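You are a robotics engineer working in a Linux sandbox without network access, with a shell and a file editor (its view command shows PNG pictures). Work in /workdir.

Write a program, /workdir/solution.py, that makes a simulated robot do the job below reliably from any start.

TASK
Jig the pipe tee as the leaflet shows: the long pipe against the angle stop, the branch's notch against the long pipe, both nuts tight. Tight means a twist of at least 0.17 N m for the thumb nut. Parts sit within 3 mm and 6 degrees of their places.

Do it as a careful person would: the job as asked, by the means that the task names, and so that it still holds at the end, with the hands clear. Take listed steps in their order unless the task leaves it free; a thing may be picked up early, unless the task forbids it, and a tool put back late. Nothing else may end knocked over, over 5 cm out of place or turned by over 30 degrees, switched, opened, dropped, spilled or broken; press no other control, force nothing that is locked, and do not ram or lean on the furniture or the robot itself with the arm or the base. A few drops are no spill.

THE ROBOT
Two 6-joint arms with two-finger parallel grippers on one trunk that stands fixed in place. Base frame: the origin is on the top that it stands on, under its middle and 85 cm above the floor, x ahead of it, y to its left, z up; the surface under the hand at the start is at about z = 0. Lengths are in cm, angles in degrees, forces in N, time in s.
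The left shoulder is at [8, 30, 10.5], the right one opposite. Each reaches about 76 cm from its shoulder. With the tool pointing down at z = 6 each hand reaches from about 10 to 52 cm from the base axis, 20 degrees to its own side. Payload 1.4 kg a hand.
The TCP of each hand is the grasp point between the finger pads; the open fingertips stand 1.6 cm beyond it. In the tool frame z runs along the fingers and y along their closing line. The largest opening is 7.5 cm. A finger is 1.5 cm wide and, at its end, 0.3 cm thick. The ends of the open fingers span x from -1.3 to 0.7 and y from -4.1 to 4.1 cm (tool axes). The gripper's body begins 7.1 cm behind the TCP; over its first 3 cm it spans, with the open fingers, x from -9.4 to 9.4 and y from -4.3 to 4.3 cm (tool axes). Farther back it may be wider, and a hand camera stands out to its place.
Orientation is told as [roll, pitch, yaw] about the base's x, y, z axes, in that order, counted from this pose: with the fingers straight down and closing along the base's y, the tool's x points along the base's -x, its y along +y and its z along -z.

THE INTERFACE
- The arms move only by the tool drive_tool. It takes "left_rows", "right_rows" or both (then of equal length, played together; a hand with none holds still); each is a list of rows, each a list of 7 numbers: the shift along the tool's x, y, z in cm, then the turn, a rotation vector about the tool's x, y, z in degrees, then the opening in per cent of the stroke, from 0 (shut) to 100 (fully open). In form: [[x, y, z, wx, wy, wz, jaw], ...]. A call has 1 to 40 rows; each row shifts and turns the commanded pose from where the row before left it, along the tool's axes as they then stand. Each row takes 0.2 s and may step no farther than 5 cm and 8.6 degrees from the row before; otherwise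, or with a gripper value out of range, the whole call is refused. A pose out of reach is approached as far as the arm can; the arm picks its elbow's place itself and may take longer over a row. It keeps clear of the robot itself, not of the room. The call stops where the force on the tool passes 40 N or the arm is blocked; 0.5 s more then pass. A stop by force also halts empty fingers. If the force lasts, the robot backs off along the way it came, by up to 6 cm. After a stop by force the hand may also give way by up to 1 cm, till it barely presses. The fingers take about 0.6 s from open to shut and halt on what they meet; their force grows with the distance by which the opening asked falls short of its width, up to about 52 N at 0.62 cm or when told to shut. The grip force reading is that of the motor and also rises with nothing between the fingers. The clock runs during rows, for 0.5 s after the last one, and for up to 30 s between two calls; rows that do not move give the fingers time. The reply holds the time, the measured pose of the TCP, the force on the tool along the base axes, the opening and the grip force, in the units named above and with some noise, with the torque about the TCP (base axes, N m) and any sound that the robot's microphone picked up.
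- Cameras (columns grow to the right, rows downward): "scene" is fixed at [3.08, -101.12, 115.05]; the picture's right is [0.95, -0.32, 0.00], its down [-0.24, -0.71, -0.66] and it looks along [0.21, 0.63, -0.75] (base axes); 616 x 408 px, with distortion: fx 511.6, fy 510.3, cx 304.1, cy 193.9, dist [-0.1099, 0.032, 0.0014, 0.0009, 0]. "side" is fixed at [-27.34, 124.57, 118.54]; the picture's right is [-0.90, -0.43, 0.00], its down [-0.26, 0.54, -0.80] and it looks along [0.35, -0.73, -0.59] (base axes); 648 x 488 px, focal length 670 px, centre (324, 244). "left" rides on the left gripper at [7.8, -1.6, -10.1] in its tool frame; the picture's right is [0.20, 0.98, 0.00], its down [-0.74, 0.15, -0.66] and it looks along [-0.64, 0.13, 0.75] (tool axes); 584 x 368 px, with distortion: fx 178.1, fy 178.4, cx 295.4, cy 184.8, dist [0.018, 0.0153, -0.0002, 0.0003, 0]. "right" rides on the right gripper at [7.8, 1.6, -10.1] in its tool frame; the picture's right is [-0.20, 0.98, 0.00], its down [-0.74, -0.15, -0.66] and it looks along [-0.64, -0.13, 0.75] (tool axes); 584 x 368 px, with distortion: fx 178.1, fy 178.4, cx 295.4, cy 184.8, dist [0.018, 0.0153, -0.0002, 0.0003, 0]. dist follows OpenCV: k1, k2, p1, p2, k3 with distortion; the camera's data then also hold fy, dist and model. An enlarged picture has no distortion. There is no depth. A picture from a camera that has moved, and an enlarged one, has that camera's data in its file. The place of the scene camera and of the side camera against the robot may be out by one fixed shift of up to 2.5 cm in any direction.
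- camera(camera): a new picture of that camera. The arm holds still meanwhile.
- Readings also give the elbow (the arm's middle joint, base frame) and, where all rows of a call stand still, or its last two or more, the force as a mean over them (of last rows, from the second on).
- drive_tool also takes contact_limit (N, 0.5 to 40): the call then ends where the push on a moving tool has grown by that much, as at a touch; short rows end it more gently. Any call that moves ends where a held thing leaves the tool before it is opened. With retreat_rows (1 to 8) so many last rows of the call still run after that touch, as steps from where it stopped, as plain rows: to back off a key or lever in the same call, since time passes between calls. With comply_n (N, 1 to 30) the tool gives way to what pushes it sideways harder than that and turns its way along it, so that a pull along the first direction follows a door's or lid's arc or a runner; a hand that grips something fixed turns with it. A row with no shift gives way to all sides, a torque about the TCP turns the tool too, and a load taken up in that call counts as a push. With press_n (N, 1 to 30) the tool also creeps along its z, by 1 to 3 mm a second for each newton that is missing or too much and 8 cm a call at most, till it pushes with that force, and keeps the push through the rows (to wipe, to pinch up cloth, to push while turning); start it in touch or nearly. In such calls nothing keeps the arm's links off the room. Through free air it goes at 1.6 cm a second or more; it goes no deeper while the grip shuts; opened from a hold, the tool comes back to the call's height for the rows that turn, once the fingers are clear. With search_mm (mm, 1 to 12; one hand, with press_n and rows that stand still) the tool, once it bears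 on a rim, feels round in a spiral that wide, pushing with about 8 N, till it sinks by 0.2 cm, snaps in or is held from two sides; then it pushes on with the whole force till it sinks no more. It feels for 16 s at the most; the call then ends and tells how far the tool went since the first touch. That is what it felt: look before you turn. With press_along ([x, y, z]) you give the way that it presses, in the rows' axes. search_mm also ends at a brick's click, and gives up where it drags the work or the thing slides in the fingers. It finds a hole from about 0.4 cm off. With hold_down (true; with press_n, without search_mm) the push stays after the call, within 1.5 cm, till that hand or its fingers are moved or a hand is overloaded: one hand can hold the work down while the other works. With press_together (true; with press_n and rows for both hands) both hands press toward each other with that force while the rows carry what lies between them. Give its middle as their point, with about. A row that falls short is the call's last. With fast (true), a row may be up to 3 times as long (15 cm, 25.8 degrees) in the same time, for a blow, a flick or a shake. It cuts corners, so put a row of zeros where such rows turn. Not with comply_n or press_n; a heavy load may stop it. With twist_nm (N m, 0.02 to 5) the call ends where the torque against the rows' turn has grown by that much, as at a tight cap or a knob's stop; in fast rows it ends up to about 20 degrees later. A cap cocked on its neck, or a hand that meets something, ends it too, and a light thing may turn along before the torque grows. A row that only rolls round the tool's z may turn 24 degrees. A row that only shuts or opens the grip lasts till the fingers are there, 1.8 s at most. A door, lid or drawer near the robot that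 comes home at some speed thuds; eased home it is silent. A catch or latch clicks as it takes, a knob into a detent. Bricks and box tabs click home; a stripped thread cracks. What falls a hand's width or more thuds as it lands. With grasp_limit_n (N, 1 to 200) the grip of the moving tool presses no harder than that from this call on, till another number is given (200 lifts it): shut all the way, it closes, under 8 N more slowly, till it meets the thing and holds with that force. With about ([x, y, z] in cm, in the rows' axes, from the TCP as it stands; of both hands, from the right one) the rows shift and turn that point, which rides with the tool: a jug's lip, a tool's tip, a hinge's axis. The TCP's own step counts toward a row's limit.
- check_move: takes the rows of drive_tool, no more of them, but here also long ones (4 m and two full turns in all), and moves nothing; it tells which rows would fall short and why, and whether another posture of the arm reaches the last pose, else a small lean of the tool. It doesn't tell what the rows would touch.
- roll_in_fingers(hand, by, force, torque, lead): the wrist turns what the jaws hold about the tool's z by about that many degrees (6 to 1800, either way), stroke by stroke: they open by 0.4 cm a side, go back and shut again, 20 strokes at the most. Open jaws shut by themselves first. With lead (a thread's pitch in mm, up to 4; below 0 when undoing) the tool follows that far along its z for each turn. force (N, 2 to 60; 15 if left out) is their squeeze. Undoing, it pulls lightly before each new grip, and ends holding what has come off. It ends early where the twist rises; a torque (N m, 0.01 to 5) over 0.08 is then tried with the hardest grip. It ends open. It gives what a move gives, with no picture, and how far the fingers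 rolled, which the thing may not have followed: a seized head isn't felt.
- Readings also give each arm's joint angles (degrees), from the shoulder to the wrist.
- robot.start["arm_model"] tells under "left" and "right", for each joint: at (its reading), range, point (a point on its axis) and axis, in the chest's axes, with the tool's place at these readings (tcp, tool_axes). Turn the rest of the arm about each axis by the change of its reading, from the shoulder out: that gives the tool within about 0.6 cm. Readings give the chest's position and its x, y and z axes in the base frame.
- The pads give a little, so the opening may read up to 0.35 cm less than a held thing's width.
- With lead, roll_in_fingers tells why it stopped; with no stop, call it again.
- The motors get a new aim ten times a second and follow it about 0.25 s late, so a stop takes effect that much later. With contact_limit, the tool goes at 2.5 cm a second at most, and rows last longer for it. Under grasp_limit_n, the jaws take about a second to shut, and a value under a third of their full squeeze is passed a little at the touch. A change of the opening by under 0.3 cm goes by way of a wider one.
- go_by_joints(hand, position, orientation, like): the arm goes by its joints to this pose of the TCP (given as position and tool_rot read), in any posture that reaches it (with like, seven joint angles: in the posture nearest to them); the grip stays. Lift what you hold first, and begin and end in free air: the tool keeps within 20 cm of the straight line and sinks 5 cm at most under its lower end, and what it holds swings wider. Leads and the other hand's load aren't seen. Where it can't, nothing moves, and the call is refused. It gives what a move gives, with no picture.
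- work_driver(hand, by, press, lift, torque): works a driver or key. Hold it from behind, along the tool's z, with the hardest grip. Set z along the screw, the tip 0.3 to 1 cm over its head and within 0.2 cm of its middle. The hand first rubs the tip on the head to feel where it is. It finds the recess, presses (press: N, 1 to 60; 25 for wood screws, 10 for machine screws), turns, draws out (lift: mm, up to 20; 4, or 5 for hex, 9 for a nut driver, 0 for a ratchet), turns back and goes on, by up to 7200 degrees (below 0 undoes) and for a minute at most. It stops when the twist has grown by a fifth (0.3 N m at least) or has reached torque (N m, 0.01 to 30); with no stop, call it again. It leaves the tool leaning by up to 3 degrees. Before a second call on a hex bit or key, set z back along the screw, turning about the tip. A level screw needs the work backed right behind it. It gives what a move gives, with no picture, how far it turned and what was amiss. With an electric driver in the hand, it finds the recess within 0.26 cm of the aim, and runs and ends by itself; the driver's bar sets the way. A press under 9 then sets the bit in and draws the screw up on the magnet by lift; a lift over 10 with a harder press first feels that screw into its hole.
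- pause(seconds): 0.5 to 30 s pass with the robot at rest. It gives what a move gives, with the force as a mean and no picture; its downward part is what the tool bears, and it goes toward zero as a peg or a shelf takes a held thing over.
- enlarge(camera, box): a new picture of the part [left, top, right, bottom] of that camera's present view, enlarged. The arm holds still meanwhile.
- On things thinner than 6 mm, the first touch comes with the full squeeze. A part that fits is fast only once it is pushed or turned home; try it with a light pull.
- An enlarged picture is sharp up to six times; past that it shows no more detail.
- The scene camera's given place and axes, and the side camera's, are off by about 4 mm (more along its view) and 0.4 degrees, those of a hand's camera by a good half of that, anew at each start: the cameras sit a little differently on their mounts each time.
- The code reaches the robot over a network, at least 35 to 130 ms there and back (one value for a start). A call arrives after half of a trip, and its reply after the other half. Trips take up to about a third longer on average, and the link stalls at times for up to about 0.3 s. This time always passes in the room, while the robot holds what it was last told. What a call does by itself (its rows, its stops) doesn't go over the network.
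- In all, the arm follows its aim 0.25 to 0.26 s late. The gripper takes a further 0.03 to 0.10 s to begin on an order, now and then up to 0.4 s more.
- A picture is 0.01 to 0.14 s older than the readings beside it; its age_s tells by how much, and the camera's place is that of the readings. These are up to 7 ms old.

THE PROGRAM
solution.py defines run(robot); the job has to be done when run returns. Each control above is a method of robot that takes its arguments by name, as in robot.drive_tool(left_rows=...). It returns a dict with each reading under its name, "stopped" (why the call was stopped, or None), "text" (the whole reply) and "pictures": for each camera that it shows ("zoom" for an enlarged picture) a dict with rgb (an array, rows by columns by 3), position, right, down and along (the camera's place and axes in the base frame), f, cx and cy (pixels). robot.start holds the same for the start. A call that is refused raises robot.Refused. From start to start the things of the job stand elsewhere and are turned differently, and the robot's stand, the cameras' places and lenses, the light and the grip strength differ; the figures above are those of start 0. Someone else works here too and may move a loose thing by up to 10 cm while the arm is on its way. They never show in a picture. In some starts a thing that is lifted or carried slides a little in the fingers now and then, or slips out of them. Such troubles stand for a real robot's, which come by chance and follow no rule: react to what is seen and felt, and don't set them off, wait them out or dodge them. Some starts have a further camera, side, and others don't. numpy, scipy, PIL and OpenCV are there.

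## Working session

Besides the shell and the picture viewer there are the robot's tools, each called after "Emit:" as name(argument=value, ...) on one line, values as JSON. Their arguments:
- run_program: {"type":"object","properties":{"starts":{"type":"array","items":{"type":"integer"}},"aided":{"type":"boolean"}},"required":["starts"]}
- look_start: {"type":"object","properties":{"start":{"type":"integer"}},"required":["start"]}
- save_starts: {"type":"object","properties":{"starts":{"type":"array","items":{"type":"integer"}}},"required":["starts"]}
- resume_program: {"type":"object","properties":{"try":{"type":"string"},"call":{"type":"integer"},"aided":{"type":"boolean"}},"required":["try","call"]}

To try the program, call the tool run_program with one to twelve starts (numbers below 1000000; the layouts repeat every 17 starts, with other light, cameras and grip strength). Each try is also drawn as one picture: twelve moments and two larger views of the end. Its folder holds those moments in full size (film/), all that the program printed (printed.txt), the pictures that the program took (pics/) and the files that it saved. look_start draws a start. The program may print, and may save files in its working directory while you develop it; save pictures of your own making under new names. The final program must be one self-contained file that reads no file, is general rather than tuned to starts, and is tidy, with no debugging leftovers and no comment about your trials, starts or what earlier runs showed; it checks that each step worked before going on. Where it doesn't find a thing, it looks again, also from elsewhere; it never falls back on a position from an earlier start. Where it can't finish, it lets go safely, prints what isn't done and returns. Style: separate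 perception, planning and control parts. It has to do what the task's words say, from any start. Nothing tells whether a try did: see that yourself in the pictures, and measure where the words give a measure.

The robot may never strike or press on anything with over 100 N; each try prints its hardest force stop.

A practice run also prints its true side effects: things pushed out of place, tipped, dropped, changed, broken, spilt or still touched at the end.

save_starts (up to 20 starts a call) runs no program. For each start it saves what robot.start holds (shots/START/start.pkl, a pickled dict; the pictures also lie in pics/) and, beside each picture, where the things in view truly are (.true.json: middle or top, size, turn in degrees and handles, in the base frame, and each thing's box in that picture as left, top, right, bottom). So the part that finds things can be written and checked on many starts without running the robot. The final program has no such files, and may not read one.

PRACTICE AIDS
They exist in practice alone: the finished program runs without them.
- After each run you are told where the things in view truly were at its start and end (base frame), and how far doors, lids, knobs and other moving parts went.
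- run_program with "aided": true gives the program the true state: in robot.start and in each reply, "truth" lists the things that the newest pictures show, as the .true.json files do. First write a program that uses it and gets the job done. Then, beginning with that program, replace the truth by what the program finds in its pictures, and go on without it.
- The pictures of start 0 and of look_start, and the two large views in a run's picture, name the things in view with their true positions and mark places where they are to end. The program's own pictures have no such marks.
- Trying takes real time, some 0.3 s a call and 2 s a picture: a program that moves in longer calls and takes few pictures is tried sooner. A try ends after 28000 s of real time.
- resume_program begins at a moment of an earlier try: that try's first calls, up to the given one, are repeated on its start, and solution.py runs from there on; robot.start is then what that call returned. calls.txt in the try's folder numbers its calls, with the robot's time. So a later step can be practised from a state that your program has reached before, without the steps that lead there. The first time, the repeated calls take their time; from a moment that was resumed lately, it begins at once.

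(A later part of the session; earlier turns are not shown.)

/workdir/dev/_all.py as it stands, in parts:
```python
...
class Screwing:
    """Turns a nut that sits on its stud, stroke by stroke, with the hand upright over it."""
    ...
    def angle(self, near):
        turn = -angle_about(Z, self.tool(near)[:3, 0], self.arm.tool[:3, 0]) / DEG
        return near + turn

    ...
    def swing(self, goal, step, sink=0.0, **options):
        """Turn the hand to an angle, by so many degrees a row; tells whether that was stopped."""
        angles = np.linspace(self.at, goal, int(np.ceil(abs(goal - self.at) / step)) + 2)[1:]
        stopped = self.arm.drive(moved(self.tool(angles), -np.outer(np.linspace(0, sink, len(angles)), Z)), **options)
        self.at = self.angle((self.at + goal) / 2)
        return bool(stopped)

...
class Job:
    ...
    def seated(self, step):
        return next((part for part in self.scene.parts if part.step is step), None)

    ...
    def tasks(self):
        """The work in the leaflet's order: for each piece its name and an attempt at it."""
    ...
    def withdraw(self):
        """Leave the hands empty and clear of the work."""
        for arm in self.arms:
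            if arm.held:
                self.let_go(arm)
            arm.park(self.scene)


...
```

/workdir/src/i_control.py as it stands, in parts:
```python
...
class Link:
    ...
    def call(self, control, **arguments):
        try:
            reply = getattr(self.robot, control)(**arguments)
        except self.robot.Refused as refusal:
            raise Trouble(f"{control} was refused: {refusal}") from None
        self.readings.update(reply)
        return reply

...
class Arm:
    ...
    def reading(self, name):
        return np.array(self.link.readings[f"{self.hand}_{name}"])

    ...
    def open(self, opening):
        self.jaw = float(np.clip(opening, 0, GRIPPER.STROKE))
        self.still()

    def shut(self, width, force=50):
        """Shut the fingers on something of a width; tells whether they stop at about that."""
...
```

View /workdir/runs/023_start0/film.png

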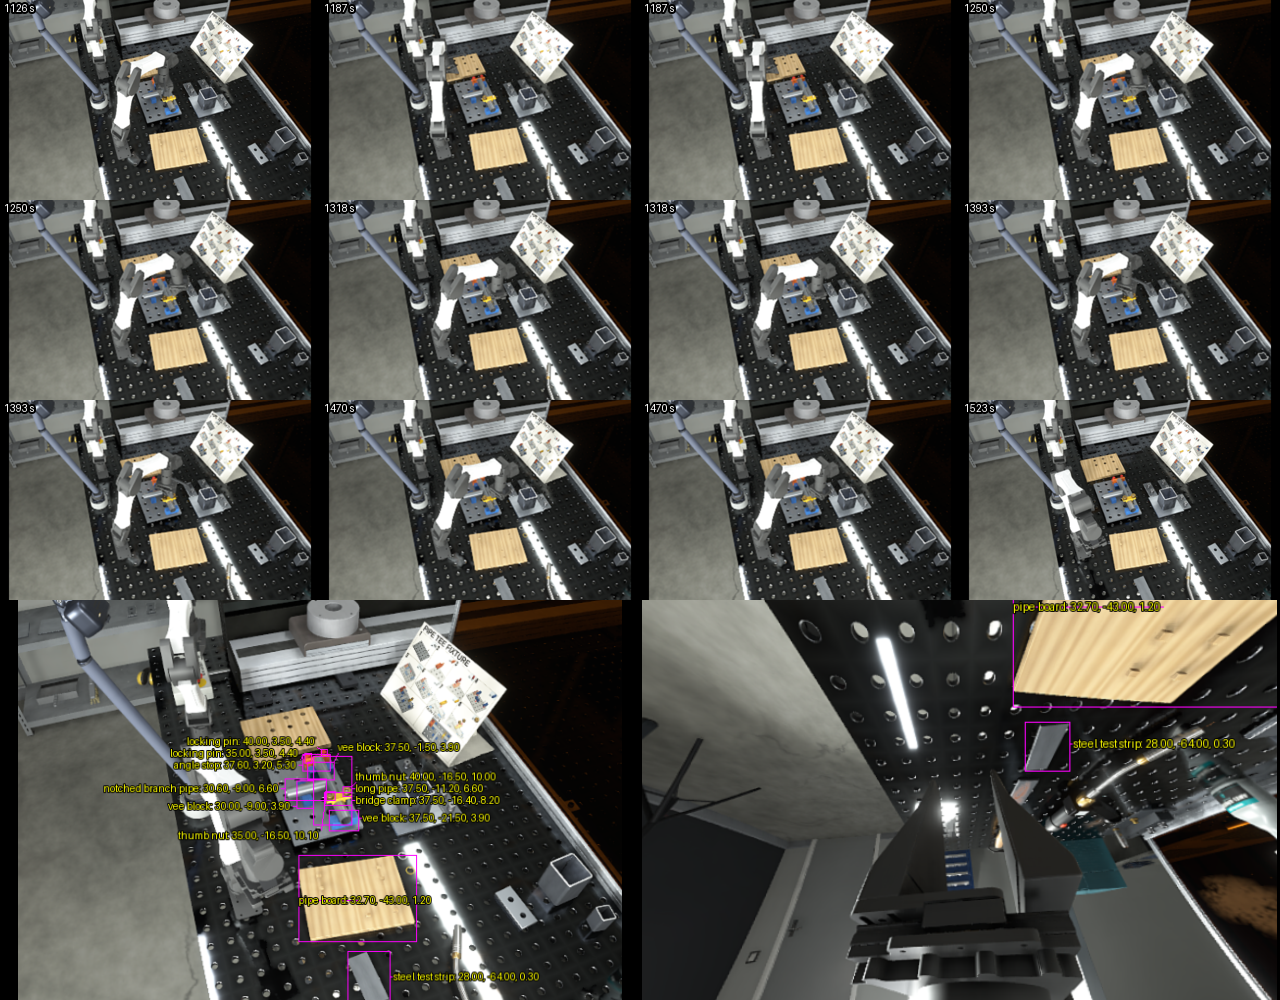

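```bash
cd /workdir; cat > dev/x.py <<'E'
tasks()
with Screwing(job.workers,job.scene,job.seated(STEPS[-1])) as s:
    if s.at>s.last-30: s.swing(s.last-30,8)
    s.arm.shut(s.WIDTH);a0=s.at
    for k in range(8):
        s.arm.link.call('drive_tool',**{s.arm.hand+'_rows':[[0,0,0,0,0,1.5,0]]+[[0]*7]*3})
        log('static',k,'%.1f'%(s.angle(a0)-a0),s.arm.reading('moment'))
        if abs(s.arm.reading('moment')[2])>0.3: break
    s.arm.link.call('drive_tool',**{s.arm.hand+'_rows':[[0,0,0,0,0,-1.0*(k+1),0]]})
    s.arm.open(s.OPENING)
job.withdraw()
E
```

```text
(no output)
```

Emit:
run_program(starts=[51,52,54,56,57,59,61,63], aided=true)

```text
start 51: the program ran to its end; ended at 475 s after 223 calls; force stops 0; side effects: none; picture: runs/024_start51/film.png
truly, at the start (base frame, cm): vee block middle [41.0, 26.0, 3.0], turned -90.0 degrees; vee block middle [41.5, 33.7, 2.1], turned -176.0 degrees; vee block middle [29.0, 26.0, 3.0], turned -90.0 degrees; angle stop middle [22.6, 26.0, 4.4], turned -90.0 degrees; locking pin middle [38.7, 9.2, 2.8], turned -23.0 degrees; locking pin middle [19.1, 8.2, 2.8], turned -180.0 degrees; long pipe middle [33.4, -38.0, 3.3], turned -98.0 degrees; notched branch pipe middle [37.9, -48.2, 3.3], turned -98.0 degrees; bridge clamp middle [19.9, -47.8, 2.6], turned -66.0 degrees; thumb nut middle [26.1, 18.5, 2.9], turned -171.0 degrees; thumb nut middle [21.3, 18.8, 2.9], turned -147.0 degrees; tooling board middle [32.5, 21.5, 1.1], turned -90.0 degrees; pipe board middle [32.7, -43.0, 1.2], turned -98.0 degrees; hollow metal block middle [59.2, -20.9, 5.6], turned -90.0 degrees; fixture plate middle [32.5, -9.0, 5.3], turned -90.0 degrees; steel base plate middle [59.4, -20.8, 0.4], turned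 -90.0 degrees
truly, at the end (base frame, cm): vee block middle [41.0, 26.0, 3.0], turned -90.0 degrees; vee block middle [41.5, 33.7, 2.1], turned -176.0 degrees; vee block middle [37.5, -1.5, 3.9], turned -180.0 degrees; angle stop middle [37.5, 3.1, 5.3], turned 0.0 degrees; locking pin middle [40.0, 3.5, 4.4], turned 5.0 degrees; locking pin middle [35.0, 3.5, 4.4], turned -91.0 degrees; long pipe middle [33.4, -38.0, 3.3], turned -98.0 degrees; notched branch pipe middle [37.9, -48.2, 3.3], turned -98.0 degrees; bridge clamp middle [19.9, -47.8, 2.6], turned -66.0 degrees; thumb nut middle [26.1, 18.5, 2.9], turned -171.0 degrees; thumb nut middle [21.3, 18.8, 2.9], turned -147.0 degrees; tooling board middle [32.5, 21.5, 1.1], turned -90.0 degrees; pipe board middle [32.7, -43.0, 1.2], turned -98.0 degrees; fixture plate middle [32.5, -9.0, 5.3], turned -90.0 degrees; knurled fixture pin middle [55.0, -5.0, 0.9], turned -90.0 degrees; steel test strip middle [28.0, -64.0, 0.3], turned -87.0 degrees
truly, parts that move: axis carriage slides from 0 (shut) to 1300 (open) mm: 0 at the start, 0 to 0 on the way, 0 at the end; emergency stop knob slides from 0 (shut) to 7 (open) mm: 0 at the start, 0 to 0 on the way, 0 at the end; axis far button slides from 0 (shut) to 4 (open) mm: -0 at the start, -0 to -0 on the way, -0 at the end; axis home button slides from 0 (shut) to 4 (open) mm: -0 at the start, -0 to -0 on the way, -0 at the end
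setting the vee block behind the studs: a vee block is not where it was; trying again
setting the vee block behind the studs: a vee block is not where it was; trying again
setting the vee block behind the studs: a vee block is not where it was; trying again
setting the vee block behind the studs: a vee block is not where it was; trying again
setting the vee block behind the studs: a vee block is not where it was; trying again
                                                                              ^^^^^^^^^^^^^^^^^^^^^^^^^^^^^^^^^^^^^^^
RuntimeError: too many troubles

real 1035 cpu 202 MB 426

start 52: the program ran to its end; ended at 1055 s after 538 calls; force stops 0; side effects: none; picture: runs/024_start52/film.png
truly, at the start (base frame, cm): vee block middle [39.6, 47.2, 3.0], turned -79.0 degrees; vee block middle [33.7, 46.0, 3.0], turned -79.0 degrees; vee block middle [27.8, 44.9, 3.0], turned -79.0 degrees; angle stop middle [21.8, 45.2, 4.4], turned 104.0 degrees; locking pin middle [19.3, 24.2, 2.8], turned -166.0 degrees; locking pin middle [36.4, 24.0, 2.8], turned 154.0 degrees; long pipe middle [28.2, -19.9, 3.3], turned -78.0 degrees; notched branch pipe middle [36.0, -28.0, 3.3], turned -78.0 degrees; bridge clamp middle [31.4, -36.1, 1.0], turned 8.0 degrees; thumb nut middle [31.6, 36.9, 2.9], turned -150.0 degrees; thumb nut middle [23.9, 33.4, 2.9], turned -79.0 degrees; emergency stop knob middle [9.0, 68.4, 8.2], slid to 0.0 (shut 0.0, open 0.7); pipe board middle [29.3, -24.9, 1.2], turned -78.0 degrees; gas nozzle middle [51.3, -47.8, 2.7], turned -30.0 degrees; tooling board middle [32.1, 41.1, 1.1], turned -79.0 degrees; steel test strip middle [28.0, -49.0, 0.3], turned -87.0 degrees
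truly, at the end (base frame, cm): vee block middle [30.0, 6.0, 3.9], turned -90.0 degrees; vee block middle [37.5, -6.5, 3.9], turned 180.0 degrees; vee block middle [37.5, 13.5, 3.9], turned 180.0 degrees; angle stop middle [37.5, 18.2, 5.3], turned 0.0 degrees; locking pin middle [35.0, 18.5, 4.4], turned 0.0 degrees; locking pin middle [40.0, 18.5, 4.4], turned -55.0 degrees; long pipe middle [37.5, 3.8, 6.6], turned 0.0 degrees; notched branch pipe middle [30.7, 6.0, 6.6], turned -90.0 degrees; bridge clamp middle [36.1, -24.4, 2.6], turned 27.0 degrees; thumb nut middle [31.6, 36.9, 2.9], turned -150.0 degrees; thumb nut middle [23.9, 33.4, 2.9], turned -79.0 degrees; pipe board middle [29.3, -24.9, 1.2], turned -78.0 degrees; steel test strip middle [28.0, -49.0, 0.3], turned -87.0 degrees; emergency stop knob middle [9.0, 68.4, 8.2], slid to 0.0 (shut 0.0, open 0.7); gas nozzle middle [51.3, -47.8, 2.7], turned -30.0 degrees; tooling board middle [32.1, 41.1, 1.1], turned -79.0 degrees
truly, parts that move: emergency stop knob slides from 0 (shut) to 7 (open) mm: 0 at the start, 0 to 0 on the way, 0 at the end; axis far button slides from 0 (shut) to 4 (open) mm: -0 at the start, -0 to -0 on the way, -0 at the end; axis carriage slides from 0 (shut) to 1300 (open) mm: 0 at the start, 0 to 0 on the way, 0 at the end
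setting the branch's vee block: a vee block is not where it was; trying again
setting the branch's vee block: a vee block is not where it was; trying again
setting the bridge clamp: a bridge clamp is not where it was; trying again
setting the bridge clamp: a bridge clamp is not where it was; trying again
setting the bridge clamp: a bridge clamp is not where it was; trying again
setting the bridge clamp: a bridge clamp is not where it was; trying again
setting the bridge clamp: a bridge clamp is not where it was; trying again
                                                                              ^^^^^^^^^^^^^^^^^^^^^^^^^^^^^^^^^^^^^^^
RuntimeError: too many troubles

real 1835 cpu 256 MB 408

start 54: the program ran to its end; ended at 1226 s after 610 calls; force stops 0; side effects: none; picture: runs/024_start54/film.png
truly, at the start (base frame, cm): vee block middle [38.3, 22.7, 3.0], turned -107.0 degrees; vee block middle [32.5, 24.5, 3.0], turned -107.0 degrees; vee block middle [26.8, 26.2, 3.0], turned -107.0 degrees; angle stop middle [20.6, 28.0, 4.4], turned -107.0 degrees; locking pin middle [35.2, 12.7, 3.2], turned -107.0 degrees; locking pin middle [29.5, 14.4, 3.2], turned -107.0 degrees; long pipe middle [32.0, -37.3, 3.3], turned -97.0 degrees; notched branch pipe middle [36.7, -47.4, 3.3], turned -97.0 degrees; bridge clamp middle [19.3, -47.7, 2.6], turned -77.0 degrees; thumb nut middle [23.9, 13.9, 2.9], turned 66.0 degrees; thumb nut middle [17.5, 21.4, 2.9], turned 20.0 degrees; tooling board middle [28.8, 20.9, 1.1], turned -107.0 degrees; pipe board middle [31.4, -42.3, 1.2], turned -97.0 degrees; hollow metal block middle [59.2, -20.9, 5.6], turned -90.0 degrees; fixture plate middle [32.5, -9.0, 5.3], turned -90.0 degrees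; steel base plate middle [59.4, -20.8, 0.4], turned -90.0 degrees
truly, at the end (base frame, cm): vee block middle [37.5, -1.5, 3.9], turned 180.0 degrees; vee block middle [37.5, -21.5, 3.9], turned 180.0 degrees; vee block middle [30.0, -9.0, 3.9], turned 90.0 degrees; angle stop middle [37.5, 3.2, 5.3], turned 0.0 degrees; locking pin middle [40.0, 3.5, 4.4], turned -78.0 degrees; locking pin middle [35.0, 3.5, 4.4], turned 119.0 degrees; long pipe middle [37.5, -11.2, 6.6], turned 0.0 degrees; notched branch pipe middle [30.6, -9.0, 6.6], turned -90.0 degrees; bridge clamp middle [37.5, -16.4, 8.2], turned 0.0 degrees; thumb nut middle [35.0, -16.5, 10.1], turned 171.0 degrees; thumb nut middle [40.0, -16.5, 10.0], turned 20.0 degrees; emergency stop knob middle [9.0, 53.4, 8.2], slid to 0.0 (shut 0.0, open 0.7); axis far button middle [3.5, 61.2, 6.0], slid to -0.0 (shut 0.0, open 0.4); axis home button middle [3.5, 66.2, 6.0], slid to -0.0 (shut 0.0, open 0.4); pipe board middle [31.4, -42.3, 1.2], turned -97.0 degrees; steel test strip middle [28.0, -64.0, 0.3], turned -87.0 degrees
truly, parts that move: axis carriage slides from 0 (shut) to 1300 (open) mm: 0 at the start, 0 to 0 on the way, 0 at the end; emergency stop knob slides from 0 (shut) to 7 (open) mm: 0 at the start, 0 to 0 on the way, 0 at the end; axis far button slides from 0 (shut) to 4 (open) mm: -0 at the start, -0 to -0 on the way, -0 at the end; axis home button slides from 0 (shut) to 4 (open) mm: -0 at the start, -0 to -0 on the way, -0 at the end
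setting the branch's vee block: a vee block is not where it was; trying again
setting the branch's vee block: a vee block is not where it was; trying again
real 2175 cpu 145 MB 351

start 56: the program ran to its end; ended at 982 s after 547 calls; force stops 0; side effects: none; picture: runs/024_start56/film.png
truly, at the start (base frame, cm): vee block middle [38.3, 55.7, 3.0], turned -86.0 degrees; vee block middle [32.4, 63.8, 2.1], turned 4.0 degrees; vee block middle [26.3, 54.9, 3.0], turned -86.0 degrees; angle stop middle [19.9, 54.4, 4.4], turned -86.0 degrees; locking pin middle [21.8, 61.1, 2.8], turned -178.0 degrees; locking pin middle [19.3, 34.2, 2.8], turned 65.0 degrees; long pipe middle [33.8, -3.1, 3.3], turned -93.0 degrees; notched branch pipe middle [39.3, -12.9, 3.3], turned -93.0 degrees; bridge clamp middle [19.9, -9.1, 1.8], turned -144.0 degrees; thumb nut middle [26.1, 47.2, 2.9], turned 73.0 degrees; thumb nut middle [19.9, 44.5, 2.9], turned -169.0 degrees; gas nozzle middle [51.3, -32.8, 2.7], turned -30.0 degrees; steel test strip middle [28.0, -34.0, 0.3], turned -87.0 degrees; emergency stop knob middle [9.0, 83.4, 8.2], slid to 0.0 (shut 0.0, open 0.7); pipe board middle [33.6, -8.2, 1.2], turned -93.0 degrees; steel test strip middle [27.5, -50.0, 0.3], turned -95.0 degrees
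truly, at the end (base frame, cm): vee block middle [37.5, 8.5, 3.9], turned 180.0 degrees; vee block middle [30.0, 21.0, 3.9], turned -90.0 degrees; vee block middle [37.5, 28.5, 3.9], turned 180.0 degrees; angle stop middle [37.5, 33.2, 5.3], turned 0.0 degrees; locking pin middle [35.0, 33.5, 4.4], turned -175.0 degrees; locking pin middle [40.0, 33.5, 4.4], turned -162.0 degrees; long pipe middle [37.5, 18.8, 6.6], turned 0.0 degrees; notched branch pipe middle [30.7, 21.0, 6.6], turned -90.0 degrees; bridge clamp middle [37.6, 13.6, 8.2], turned 0.0 degrees; thumb nut middle [40.0, 13.5, 10.8], turned -48.0 degrees; thumb nut middle [35.0, 13.5, 10.1], turned -82.0 degrees; fixture plate middle [32.5, 21.0, 5.3], turned -90.0 degrees; steel test strip middle [27.5, -50.0, 0.3], turned -95.0 degrees; hollow metal block middle [59.2, 9.1, 5.6], turned -90.0 degrees; steel test strip middle [28.0, -34.0, 0.3], turned -87.0 degrees; knurled fixture pin middle [55.0, 20.0, 0.9], turned -19.0 degrees
truly, parts that move: emergency stop knob slides from 0 (shut) to 7 (open) mm: 0 at the start, 0 to 0 on the way, 0 at the end; axis far button slides from 0 (shut) to 4 (open) mm: -0 at the start, -0 to -0 on the way, -0 at the end; torch trigger slides from 0 (shut) to 3 (open) mm: -0 at the start, -0 to -0 on the way, -0 at the end
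setting the branch: the branch does not sit right; trying again
setting the second thumb nut: no hand can turn the nut; trying again
setting the second thumb nut: no hand can turn the nut; trying again
setting the second thumb nut: no hand can turn the nut; trying again
setting the second thumb nut: no hand can turn the nut; trying again
setting the second thumb nut: no hand can turn the nut; trying again
                                                                              ^^^^^^^^^^^^^^^^^^^^^^^^^^^^^^^^^^^^^^^
RuntimeError: too many troubles

real 1821 cpu 101 MB 359

start 57: the program ran to its end; ended at 663 s after 377 calls; force stops 0; side effects: none; picture: runs/024_start57/film.png
truly, at the start (base frame, cm): vee block middle [41.0, 31.0, 3.0], turned -90.0 degrees; vee block middle [35.0, 31.0, 3.0], turned -90.0 degrees; vee block middle [27.5, 42.3, 1.4], turned 176.0 degrees; angle stop middle [22.6, 31.0, 4.4], turned -90.0 degrees; locking pin middle [41.0, 20.5, 3.2], turned -90.0 degrees; locking pin middle [36.8, 38.2, 2.8], turned 179.0 degrees; long pipe middle [26.2, -30.3, 3.3], turned -94.0 degrees; notched branch pipe middle [31.5, -40.1, 3.3], turned -94.0 degrees; bridge clamp middle [19.4, -45.2, 1.8], turned -124.0 degrees; thumb nut middle [32.6, 24.0, 2.9], turned 69.0 degrees; thumb nut middle [29.8, 19.0, 2.9], turned 23.0 degrees; tooling board middle [32.5, 26.5, 1.1], turned -90.0 degrees; pipe board middle [25.9, -35.3, 1.2], turned -94.0 degrees; hollow metal block middle [59.2, -15.9, 5.6], turned -90.0 degrees; steel base plate middle [59.4, -15.8, 0.4], turned -90.0 degrees; fixture plate middle [32.5, -4.0, 5.3], turned -90.0 degrees
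truly, at the end (base frame, cm): vee block middle [37.5, -16.5, 3.9], turned 0.0 degrees; vee block middle [37.5, 3.5, 3.9], turned 0.0 degrees; vee block middle [30.0, -4.0, 3.9], turned -90.0 degrees; angle stop middle [37.5, 8.1, 5.3], turned 0.0 degrees; locking pin middle [40.0, 8.5, 4.4], turned -93.0 degrees; locking pin middle [35.0, 8.5, 4.4], turned -18.0 degrees; long pipe middle [26.2, -30.3, 3.3], turned -94.0 degrees; notched branch pipe middle [31.5, -40.1, 3.3], turned -94.0 degrees; bridge clamp middle [19.4, -45.2, 1.8], turned -124.0 degrees; thumb nut middle [32.6, 24.0, 2.9], turned 69.0 degrees; thumb nut middle [29.8, 19.0, 2.9], turned 23.0 degrees; pipe board middle [25.9, -35.3, 1.2], turned -94.0 degrees; emergency stop knob middle [9.0, 58.4, 8.2], slid to 0.0 (shut 0.0, open 0.7); axis far button middle [3.5, 66.2, 6.0], slid to -0.0 (shut 0.0, open 0.4); steel test strip middle [28.0, -59.0, 0.3], turned -87.0 degrees; gas nozzle middle [51.3, -57.8, 2.7], turned -30.0 degrees
truly, parts that move: emergency stop knob slides from 0 (shut) to 7 (open) mm: 0 at the start, 0 to 0 on the way, 0 at the end; axis far button slides from 0 (shut) to 4 (open) mm: -0 at the start, -0 to -0 on the way, -0 at the end; axis home button slides from 0 (shut) to 4 (open) mm: -0 at the start, -0 to -0 on the way, -0 at the end; axis carriage slides from 0 (shut) to 1300 (open) mm: 0 at the start, 0 to 0 on the way, 0 at the end
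setting the long pipe: a long pipe is not where it was; trying again
setting the long pipe: a long pipe is not where it was; trying again
setting the long pipe: a long pipe is not where it was; trying again
setting the long pipe: a long pipe is not where it was; trying again
setting the long pipe: a long pipe is not where it was; trying again
                                                                              ^^^^^^^^^^^^^^^^^^^^^^^^^^^^^^^^^^^^^^^
RuntimeError: too many troubles

real 1272 cpu 108 MB 446

start 59: the program ran to its end; ended at 609 s after 323 calls; force stops 0; side effects: none; picture: runs/024_start59/film.png
truly, at the start (base frame, cm): vee block middle [37.7, 36.4, 1.4], turned 172.0 degrees; vee block middle [35.0, 26.0, 3.0], turned -90.0 degrees; vee block middle [27.2, 33.6, 2.1], turned -177.0 degrees; angle stop middle [22.6, 26.0, 4.4], turned -90.0 degrees; locking pin middle [34.3, 10.2, 2.8], turned 8.0 degrees; locking pin middle [19.3, 9.3, 2.8], turned -154.0 degrees; long pipe middle [34.0, -33.7, 3.3], turned -88.0 degrees; notched branch pipe middle [40.2, -43.0, 3.3], turned -88.0 degrees; bridge clamp middle [20.7, -42.8, 1.8], turned 36.0 degrees; thumb nut middle [31.0, 18.1, 2.9], turned -158.0 degrees; thumb nut middle [23.1, 17.4, 2.9], turned -139.0 degrees; pipe board middle [34.2, -38.8, 1.2], turned -88.0 degrees; tooling board middle [32.5, 21.5, 1.1], turned -90.0 degrees; hollow metal block middle [59.2, -20.9, 5.6], turned -90.0 degrees; fixture plate middle [32.5, -9.0, 5.3], turned -90.0 degrees; steel base plate middle [59.4, -20.8, 0.4], turned -90.0 degrees
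truly, at the end (base frame, cm): vee block middle [35.7, -6.8, 6.7], turned 151.0 degrees; vee block middle [37.5, -1.5, 3.9], turned 0.0 degrees; vee block middle [37.5, -21.5, 3.9], turned -180.0 degrees; angle stop middle [37.6, 3.1, 5.3], turned 0.0 degrees; locking pin middle [40.0, 3.5, 4.4], turned 35.0 degrees; locking pin middle [35.0, 3.5, 4.4], turned 9.0 degrees; long pipe middle [34.0, -33.7, 3.3], turned -88.0 degrees; notched branch pipe middle [40.2, -43.0, 3.3], turned -88.0 degrees; bridge clamp middle [20.7, -42.8, 1.8], turned 36.0 degrees; thumb nut middle [31.0, 18.1, 2.9], turned -158.0 degrees; thumb nut middle [23.1, 17.4, 2.9], turned -139.0 degrees; fixture plate middle [32.5, -9.0, 5.3], turned -90.0 degrees; emergency stop knob middle [9.0, 53.4, 8.2], slid to 0.0 (shut 0.0, open 0.7); axis far button middle [3.5, 61.2, 6.0], slid to -0.0 (shut 0.0, open 0.4); knurled fixture pin middle [55.0, -5.0, 0.9], turned -90.0 degrees; knurled fixture pin middle [55.0, -10.0, 0.9], turned -19.0 degrees
truly, parts that move: axis carriage slides from 0 (shut) to 1300 (open) mm: 0 at the start, 0 to 0 on the way, 0 at the end; emergency stop knob slides from 0 (shut) to 7 (open) mm: 0 at the start, 0 to 0 on the way, 0 at the end; axis far button slides from 0 (shut) to 4 (open) mm: -0 at the start, -0 to -0 on the way, -0 at the end; axis home button slides from 0 (shut) to 4 (open) mm: -0 at the start, -0 to -0 on the way, -0 at the end
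setting the branch's vee block: a vee block is not where it was; trying again
setting the branch's vee block: a vee block is not where it was; trying again
setting the branch's vee block: a vee block is not where it was; trying again
setting the branch's vee block: a vee block is not where it was; trying again
setting the branch's vee block: a vee block is not where it was; trying again
                                                                              ^^^^^^^^^^^^^^^^^^^^^^^^^^^^^^^^^^^^^^^
RuntimeError: too many troubles

real 1167 cpu 134 MB 431

start 61: the program ran to its end; ended at 1228 s after 664 calls; force stops 0; side effects: none; picture: runs/024_start61/film.png
truly, at the start (base frame, cm): vee block middle [38.9, 73.0, 3.0], turned -72.0 degrees; vee block middle [33.2, 71.2, 3.0], turned -72.0 degrees; vee block middle [27.5, 69.3, 3.0], turned -72.0 degrees; angle stop middle [21.4, 67.4, 4.4], turned -72.0 degrees; locking pin middle [30.6, 54.0, 2.8], turned 118.0 degrees; locking pin middle [38.7, 48.8, 2.8], turned -178.0 degrees; long pipe middle [23.9, 5.8, 3.3], turned -79.0 degrees; notched branch pipe middle [31.5, -2.4, 3.3], turned -79.0 degrees; bridge clamp middle [18.6, -10.0, 1.8], turned 101.0 degrees; thumb nut middle [34.4, 64.2, 2.9], turned -43.0 degrees; thumb nut middle [25.0, 57.5, 2.9], turned -72.0 degrees; gas nozzle middle [51.3, -22.8, 2.7], turned -30.0 degrees; steel test strip middle [28.0, -24.0, 0.3], turned -87.0 degrees; steel test strip middle [27.5, -40.0, 0.3], turned -95.0 degrees; welding torch middle [54.9, -43.3, 2.7], turned -30.0 degrees; torch trigger middle [43.9, -53.5, 5.3], slid to -0.0 (shut 0.0, open 0.3)
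truly, at the end (base frame, cm): vee block middle [30.0, 31.0, 3.9], turned 90.0 degrees; vee block middle [37.5, 18.5, 3.9], turned 180.0 degrees; vee block middle [37.5, 38.5, 3.9], turned 180.0 degrees; angle stop middle [37.5, 43.2, 5.3], turned 0.0 degrees; locking pin middle [35.0, 43.5, 4.4], turned -94.0 degrees; locking pin middle [40.0, 43.5, 4.4], turned -149.0 degrees; long pipe middle [37.5, 28.8, 6.5], turned 0.0 degrees; notched branch pipe middle [30.6, 31.0, 6.6], turned -90.0 degrees; bridge clamp middle [37.5, 23.6, 8.2], turned -180.0 degrees; thumb nut middle [40.0, 23.5, 10.0], turned 13.0 degrees; thumb nut middle [35.0, 23.5, 10.1], turned -143.0 degrees; steel test strip middle [27.5, -40.0, 0.3], turned -95.0 degrees; steel test strip middle [28.0, -24.0, 0.3], turned -87.0 degrees; fixture plate middle [32.5, 31.0, 5.3], turned -90.0 degrees; tooling board middle [32.2, 66.1, 1.1], turned -72.0 degrees; torch trigger middle [43.9, -53.5, 5.3], slid to -0.0 (shut 0.0, open 0.3)
truly, parts that move: torch trigger slides from 0 (shut) to 3 (open) mm: -0 at the start, -0 to -0 on the way, -0 at the end; emergency stop knob slides from 0 (shut) to 7 (open) mm: 0 at the start, 0 to 0 on the way, 0 at the end; axis far button slides from 0 (shut) to 4 (open) mm: -0 at the start, -0 to -0 on the way, -0 at the end; axis carriage slides from 0 (shut) to 1300 (open) mm: 0 at the start, 0 to 0 on the way, 0 at the end
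real 2262 cpu 93 MB 333

start 63: the program ran to its end; ended at 1988 s after 1129 calls; force stops 0; side effects: none; picture: runs/024_start63/film.png
truly, at the start (base frame, cm): vee block middle [36.0, 26.5, 3.0], turned -94.0 degrees; vee block middle [30.0, 26.9, 3.0], turned -94.0 degrees; vee block middle [20.9, 10.1, 2.1], turned 158.0 degrees; angle stop middle [18.6, 25.9, 4.4], turned 77.0 degrees; locking pin middle [36.3, 9.5, 2.8], turned -87.0 degrees; locking pin middle [25.8, 11.3, 2.8], turned 76.0 degrees; long pipe middle [30.3, -34.7, 3.3], turned -106.0 degrees; notched branch pipe middle [33.4, -45.4, 3.3], turned -106.0 degrees; bridge clamp middle [32.8, -26.5, 1.1], turned -17.0 degrees; thumb nut middle [25.3, 17.5, 2.9], turned 13.0 degrees; thumb nut middle [18.0, 18.7, 2.9], turned 89.0 degrees; tooling board middle [27.2, 22.6, 1.1], turned -94.0 degrees; pipe board middle [28.9, -39.6, 1.2], turned -106.0 degrees; hollow metal block middle [59.2, -20.9, 5.6], turned -90.0 degrees; fixture plate middle [32.5, -9.0, 5.3], turned -90.0 degrees; steel base plate middle [59.4, -20.8, 0.4], turned -90.0 degrees
truly, at the end (base frame, cm): vee block middle [37.5, -21.5, 3.9], turned 0.0 degrees; vee block middle [30.0, -9.0, 3.9], turned -90.0 degrees; vee block middle [37.5, -1.5, 3.9], turned 180.0 degrees; angle stop middle [37.5, 3.2, 5.3], turned 0.0 degrees; locking pin middle [40.0, 3.5, 4.4], turned -86.0 degrees; locking pin middle [35.0, 3.5, 4.4], turned 137.0 degrees; long pipe middle [37.5, -11.2, 6.5], turned 0.0 degrees; notched branch pipe middle [30.6, -9.0, 6.6], turned -90.0 degrees; bridge clamp middle [37.6, -16.4, 8.2], turned 180.0 degrees; thumb nut middle [35.0, -16.5, 10.1], turned 106.0 degrees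; thumb nut middle [40.0, -16.5, 10.0], turned 172.0 degrees; emergency stop knob middle [9.0, 53.4, 8.2], slid to 0.0 (shut 0.0, open 0.7); axis far button middle [3.5, 61.2, 6.0], slid to -0.0 (shut 0.0, open 0.4); axis home button middle [3.5, 66.2, 6.0], slid to -0.0 (shut 0.0, open 0.4); pipe board middle [28.9, -39.5, 1.2], turned -106.0 degrees; steel test strip middle [28.0, -64.0, 0.3], turned -87.0 degrees
truly, parts that move: axis carriage slides from 0 (shut) to 1300 (open) mm: 0 at the start, 0 to 0 on the way, 0 at the end; emergency stop knob slides from 0 (shut) to 7 (open) mm: 0 at the start, 0 to 0 on the way, 0 at the end; axis far button slides from 0 (shut) to 4 (open) mm: -0 at the start, -0 to -0 on the way, -0 at the end; axis home button slides from 0 (shut) to 4 (open) mm: -0 at the start, -0 to -0 on the way, -0 at the end
setting the vee block behind the studs: the vee block does not go home; trying again
setting the vee block behind the studs: the vee block does not go home; trying again
setting the vee block behind the studs: a vee block is not where it was; trying again
setting the bridge clamp: the fingers did not close on the bridge clamp as they should; trying again
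setting the bridge clamp: the fingers did not close on the bridge clamp as they should; trying again
setting the bridge clamp: the bridge clamp has slid too far in the fingers; trying again
setting the bridge clamp: a bridge clamp is not where it was; trying again
setting the second thumb nut: the thumb nut does not go home; trying again
setting the second thumb nut: a thumb nut is not where it was; trying again
real 3383 cpu 191 MB 427
```

```bash
cd /workdir; for s in 54 61 63; do grep -h "static\|stroke.*True" runs/024_start$s/log.txt | cut -c1-120; echo; done; W=200 dev/lg 024_start51 "alight\|guess\|plate \|hover\|feel\|width" | tail -42
```

```text
[565 1156s 2072r] stroke 199 True h -0.08 [-0.07  0.01  0.03] [-0.5  0.5  0.7] [-0.01  0.05 -0.04]
[569 1161s 2080r] stroke 1 True h -0.15 [-0.18  0.15  0.02] [-0.6 -0.1  0. ] [ 0.03 -0.    0.08]
[581 1181s 2103r] stroke 52 True h 0.00 [-0.08  0.01 -0.05] [-2.3 -0.3  0.1] [ 0.01 -0.05 -0.01]
[585 1187s 2113r] stroke 1 True h -0.02 [-0.09  0.    0.05] [-0.8  0.4 -0.8] [ 0.1  -0.11  0.02]
[600 1208s 2140r] static 0 0.2 [-0.02  0.05  0.15]
[601 1209s 2144r] static 1 1.1 [-0.09  0.1   0.21]
[602 1211s 2147r] static 2 2.4 [-0.2   0.13  0.19]
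[603 1212s 2152r] static 3 4.1 [-0.09 -0.03  0.23]
[604 1213s 2157r] static 4 5.1 [-0.01  0.11  0.27]
[605 1215s 2162r] static 5 6.2 [0.03 0.18 0.4 ]

[607 1122s 2106r] stroke 33 True h 0.17 [ 0.03  0.01 -0.01] [-1.1  0.5  0.3] [-0.04  0.02 -0.08]
[611 1129s 2114r] stroke 7 True h 0.16 [ 0.02  0.08 -0.08] [-1.4  1.7  0. ] [-0.07 -0.02  0.05]
[622 1148s 2143r] stroke 41 True h 0.00 [-0.11  0.28  0.  ] [-0.6  1.   0.1] [-0.03 -0.13  0.02]
[626 1153s 2153r] stroke 1 True h -0.01 [-0.12  0.23  0.03] [-0.5  1.7  0.9] [ 0.03 -0.19 -0.  ]
[638 1183s 2208r] stroke 43 True h -0.03 [-0.08  0.2   0.04] [-0.1  0.4  0.6] [ 0.01  0.02 -0.12]
[641 1186s 2215r] stroke 1 True h -0.05 [-0.13  0.12  0.  ] [-1.1  0.7  0.2] [ 0.04  0.   -0.12]
[657 1215s 2247r] static 0 0.2 [0.03 0.33 0.2 ]
[658 1216s 2250r] static 1 0.8 [0.06 0.07 0.24]
[659 1218s 2253r] static 2 1.8 [0.09 0.32 0.37]

[1085 1912s 3284r] stroke 198 True h -0.08 [-0.15  0.26  0.04] [-0.2  0.1  0.7] [ 0.04 -0.1  -0.05]
[1089 1916s 3295r] stroke 1 True h -0.15 [ 0.03 -0.12 -0.01] [-1.2 -0.3 -0.3] [ 0.13 -0.11  0.1 ]
[1099 1936s 3326r] stroke 55 True h 0.00 [-0.05  0.05  0.02] [-0.2 -0.4 -2.6] [-0.01 -0.06 -0.07]
[1103 1942s 3335r] stroke 7 True h -0.02 [-0.01 -0.08  0.03] [-0.5  0.1  0.4] [ 0.08 -0.12 -0.01]
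[1121 1973s 3365r] static 0 0.0 [-0.1   0.21  0.14]
[1122 1974s 3368r] static 1 0.8 [-0.1   0.09  0.21]
[1123 1976s 3371r] static 2 2.0 [0.01 0.   0.28]
[1124 1977s 3374r] static 3 3.3 [-0.04  0.    0.31]

 err [-0.02 -0.03 -0.02] true [5. 7.5 0.9] yaw -180.0 tilt 0
[187 346s] put [0.03 0.03 0. 0.01 -0.13 -0.34]
[187 346s] done setting the vee block at the stop
[187 346s] STATE setting the vee block at the stop resume at 186
[187 346s] step setting the vee block behind the studs
[187 346s] route vee block inf []
[187 346s] route vee block inf []
[187 346s] trouble a vee block is not where it was
[196 380s] parts [('angl', array([38.8, 2.4, 5.3])), ('vee ', array([42.8, 25.2, 2.9])), ('vee ', array([38.7, -2.2, 3.9])), ('lock', array([36.3, 2.8, 4.4])), ('lock', array([41.3, 2.7, 4.4])), ('bri
[196 380s] step setting the vee block behind the studs
[196 380s] route vee block inf []
[196 380s] route vee block inf []
[196 380s] trouble a vee block is not where it was
[205 410s] parts [('angl', array([38.8, 2.4, 5.3])), ('vee ', array([42.8, 25.2, 2.9])), ('vee ', array([38.7, -2.2, 3.9])), ('lock', array([36.3, 2.8, 4.4])), ('lock', array([41.3, 2.7, 4.4])), ('bri
[205 410s] step setting the vee block behind the studs
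[205 410s] route vee block inf []
[205 410s] route vee block inf []
[205 410s] trouble a vee block is not where it was
[214 443s] parts [('angl', array([38.8, 2.4, 5.3])), ('vee ', array([38.7, -2.2, 3.9])), ('lock', array([36.3, 2.8, 4.4])), ('lock', array([41.3, 2.7, 4.4])), ('brid', array([20.1, -47.9, 2.6])), ('th
[214 443s] step setting the vee block behind the studs
[214 443s] route vee block inf []
[214 443s] route vee block inf []
[214 443s] trouble a vee block is not where it was
[223 475s] parts [('angl', array([38.8, 2.4, 5.3])), ('vee ', array([38.7, -2.2, 3.9])), ('lock', array([36.3, 2.8, 4.4])), ('lock', array([41.3, 2.7, 4.4])), ('brid', array([20.1, -47.9, 2.6])), ('th
[223 475s] step setting the vee block behind the studs
[223 475s] route vee block inf []
[223 475s] route vee block inf []
[223 475s] trouble a vee block is not where it was
[223 475s] ks=tasks,start=int(os.getcwd().split('start')[-1])))
 ~~~~^^^^^^^^^^^^^^^^^^^^^^^^^^^^^^^^^^^^^^^^^^^^^^^^^^^^^^^^^^^^^^^^^^^^^^^^^^^^^^^^^^^^^^^^^^^^^^^^^^^^^^^^^^^^^^^^^^^^^^^^^^^^^^^^^^^^^^^^^^^^^^^^^
 File "<string>", line 1, in <module>
 File "solution.py", line 15, in tasks
 if a<=i<b and not(i<9 and job.seated(S.STEPS[i])): L['troubles']=0;job.persist(name,f);save(name)
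 ~~~~~~~~~~~^^^^^^^^
 File "_src.py", line 2359, in persist
 note("trouble", trouble)
 ~~~~^^^^^^^^^^^^^^^^^^^^
 File "/workdir/dev/hooks.py", line 47, in note
 if L['troubles']>json.load(open('/workdir/dev/cfg.json')).get('troubles',3): raise RuntimeError('too many troubles')
 ^^^^^^^^^^^^^^^^^^^^^^^^^^^^^^^^^^^^^^^
RuntimeError: too many troubles
```

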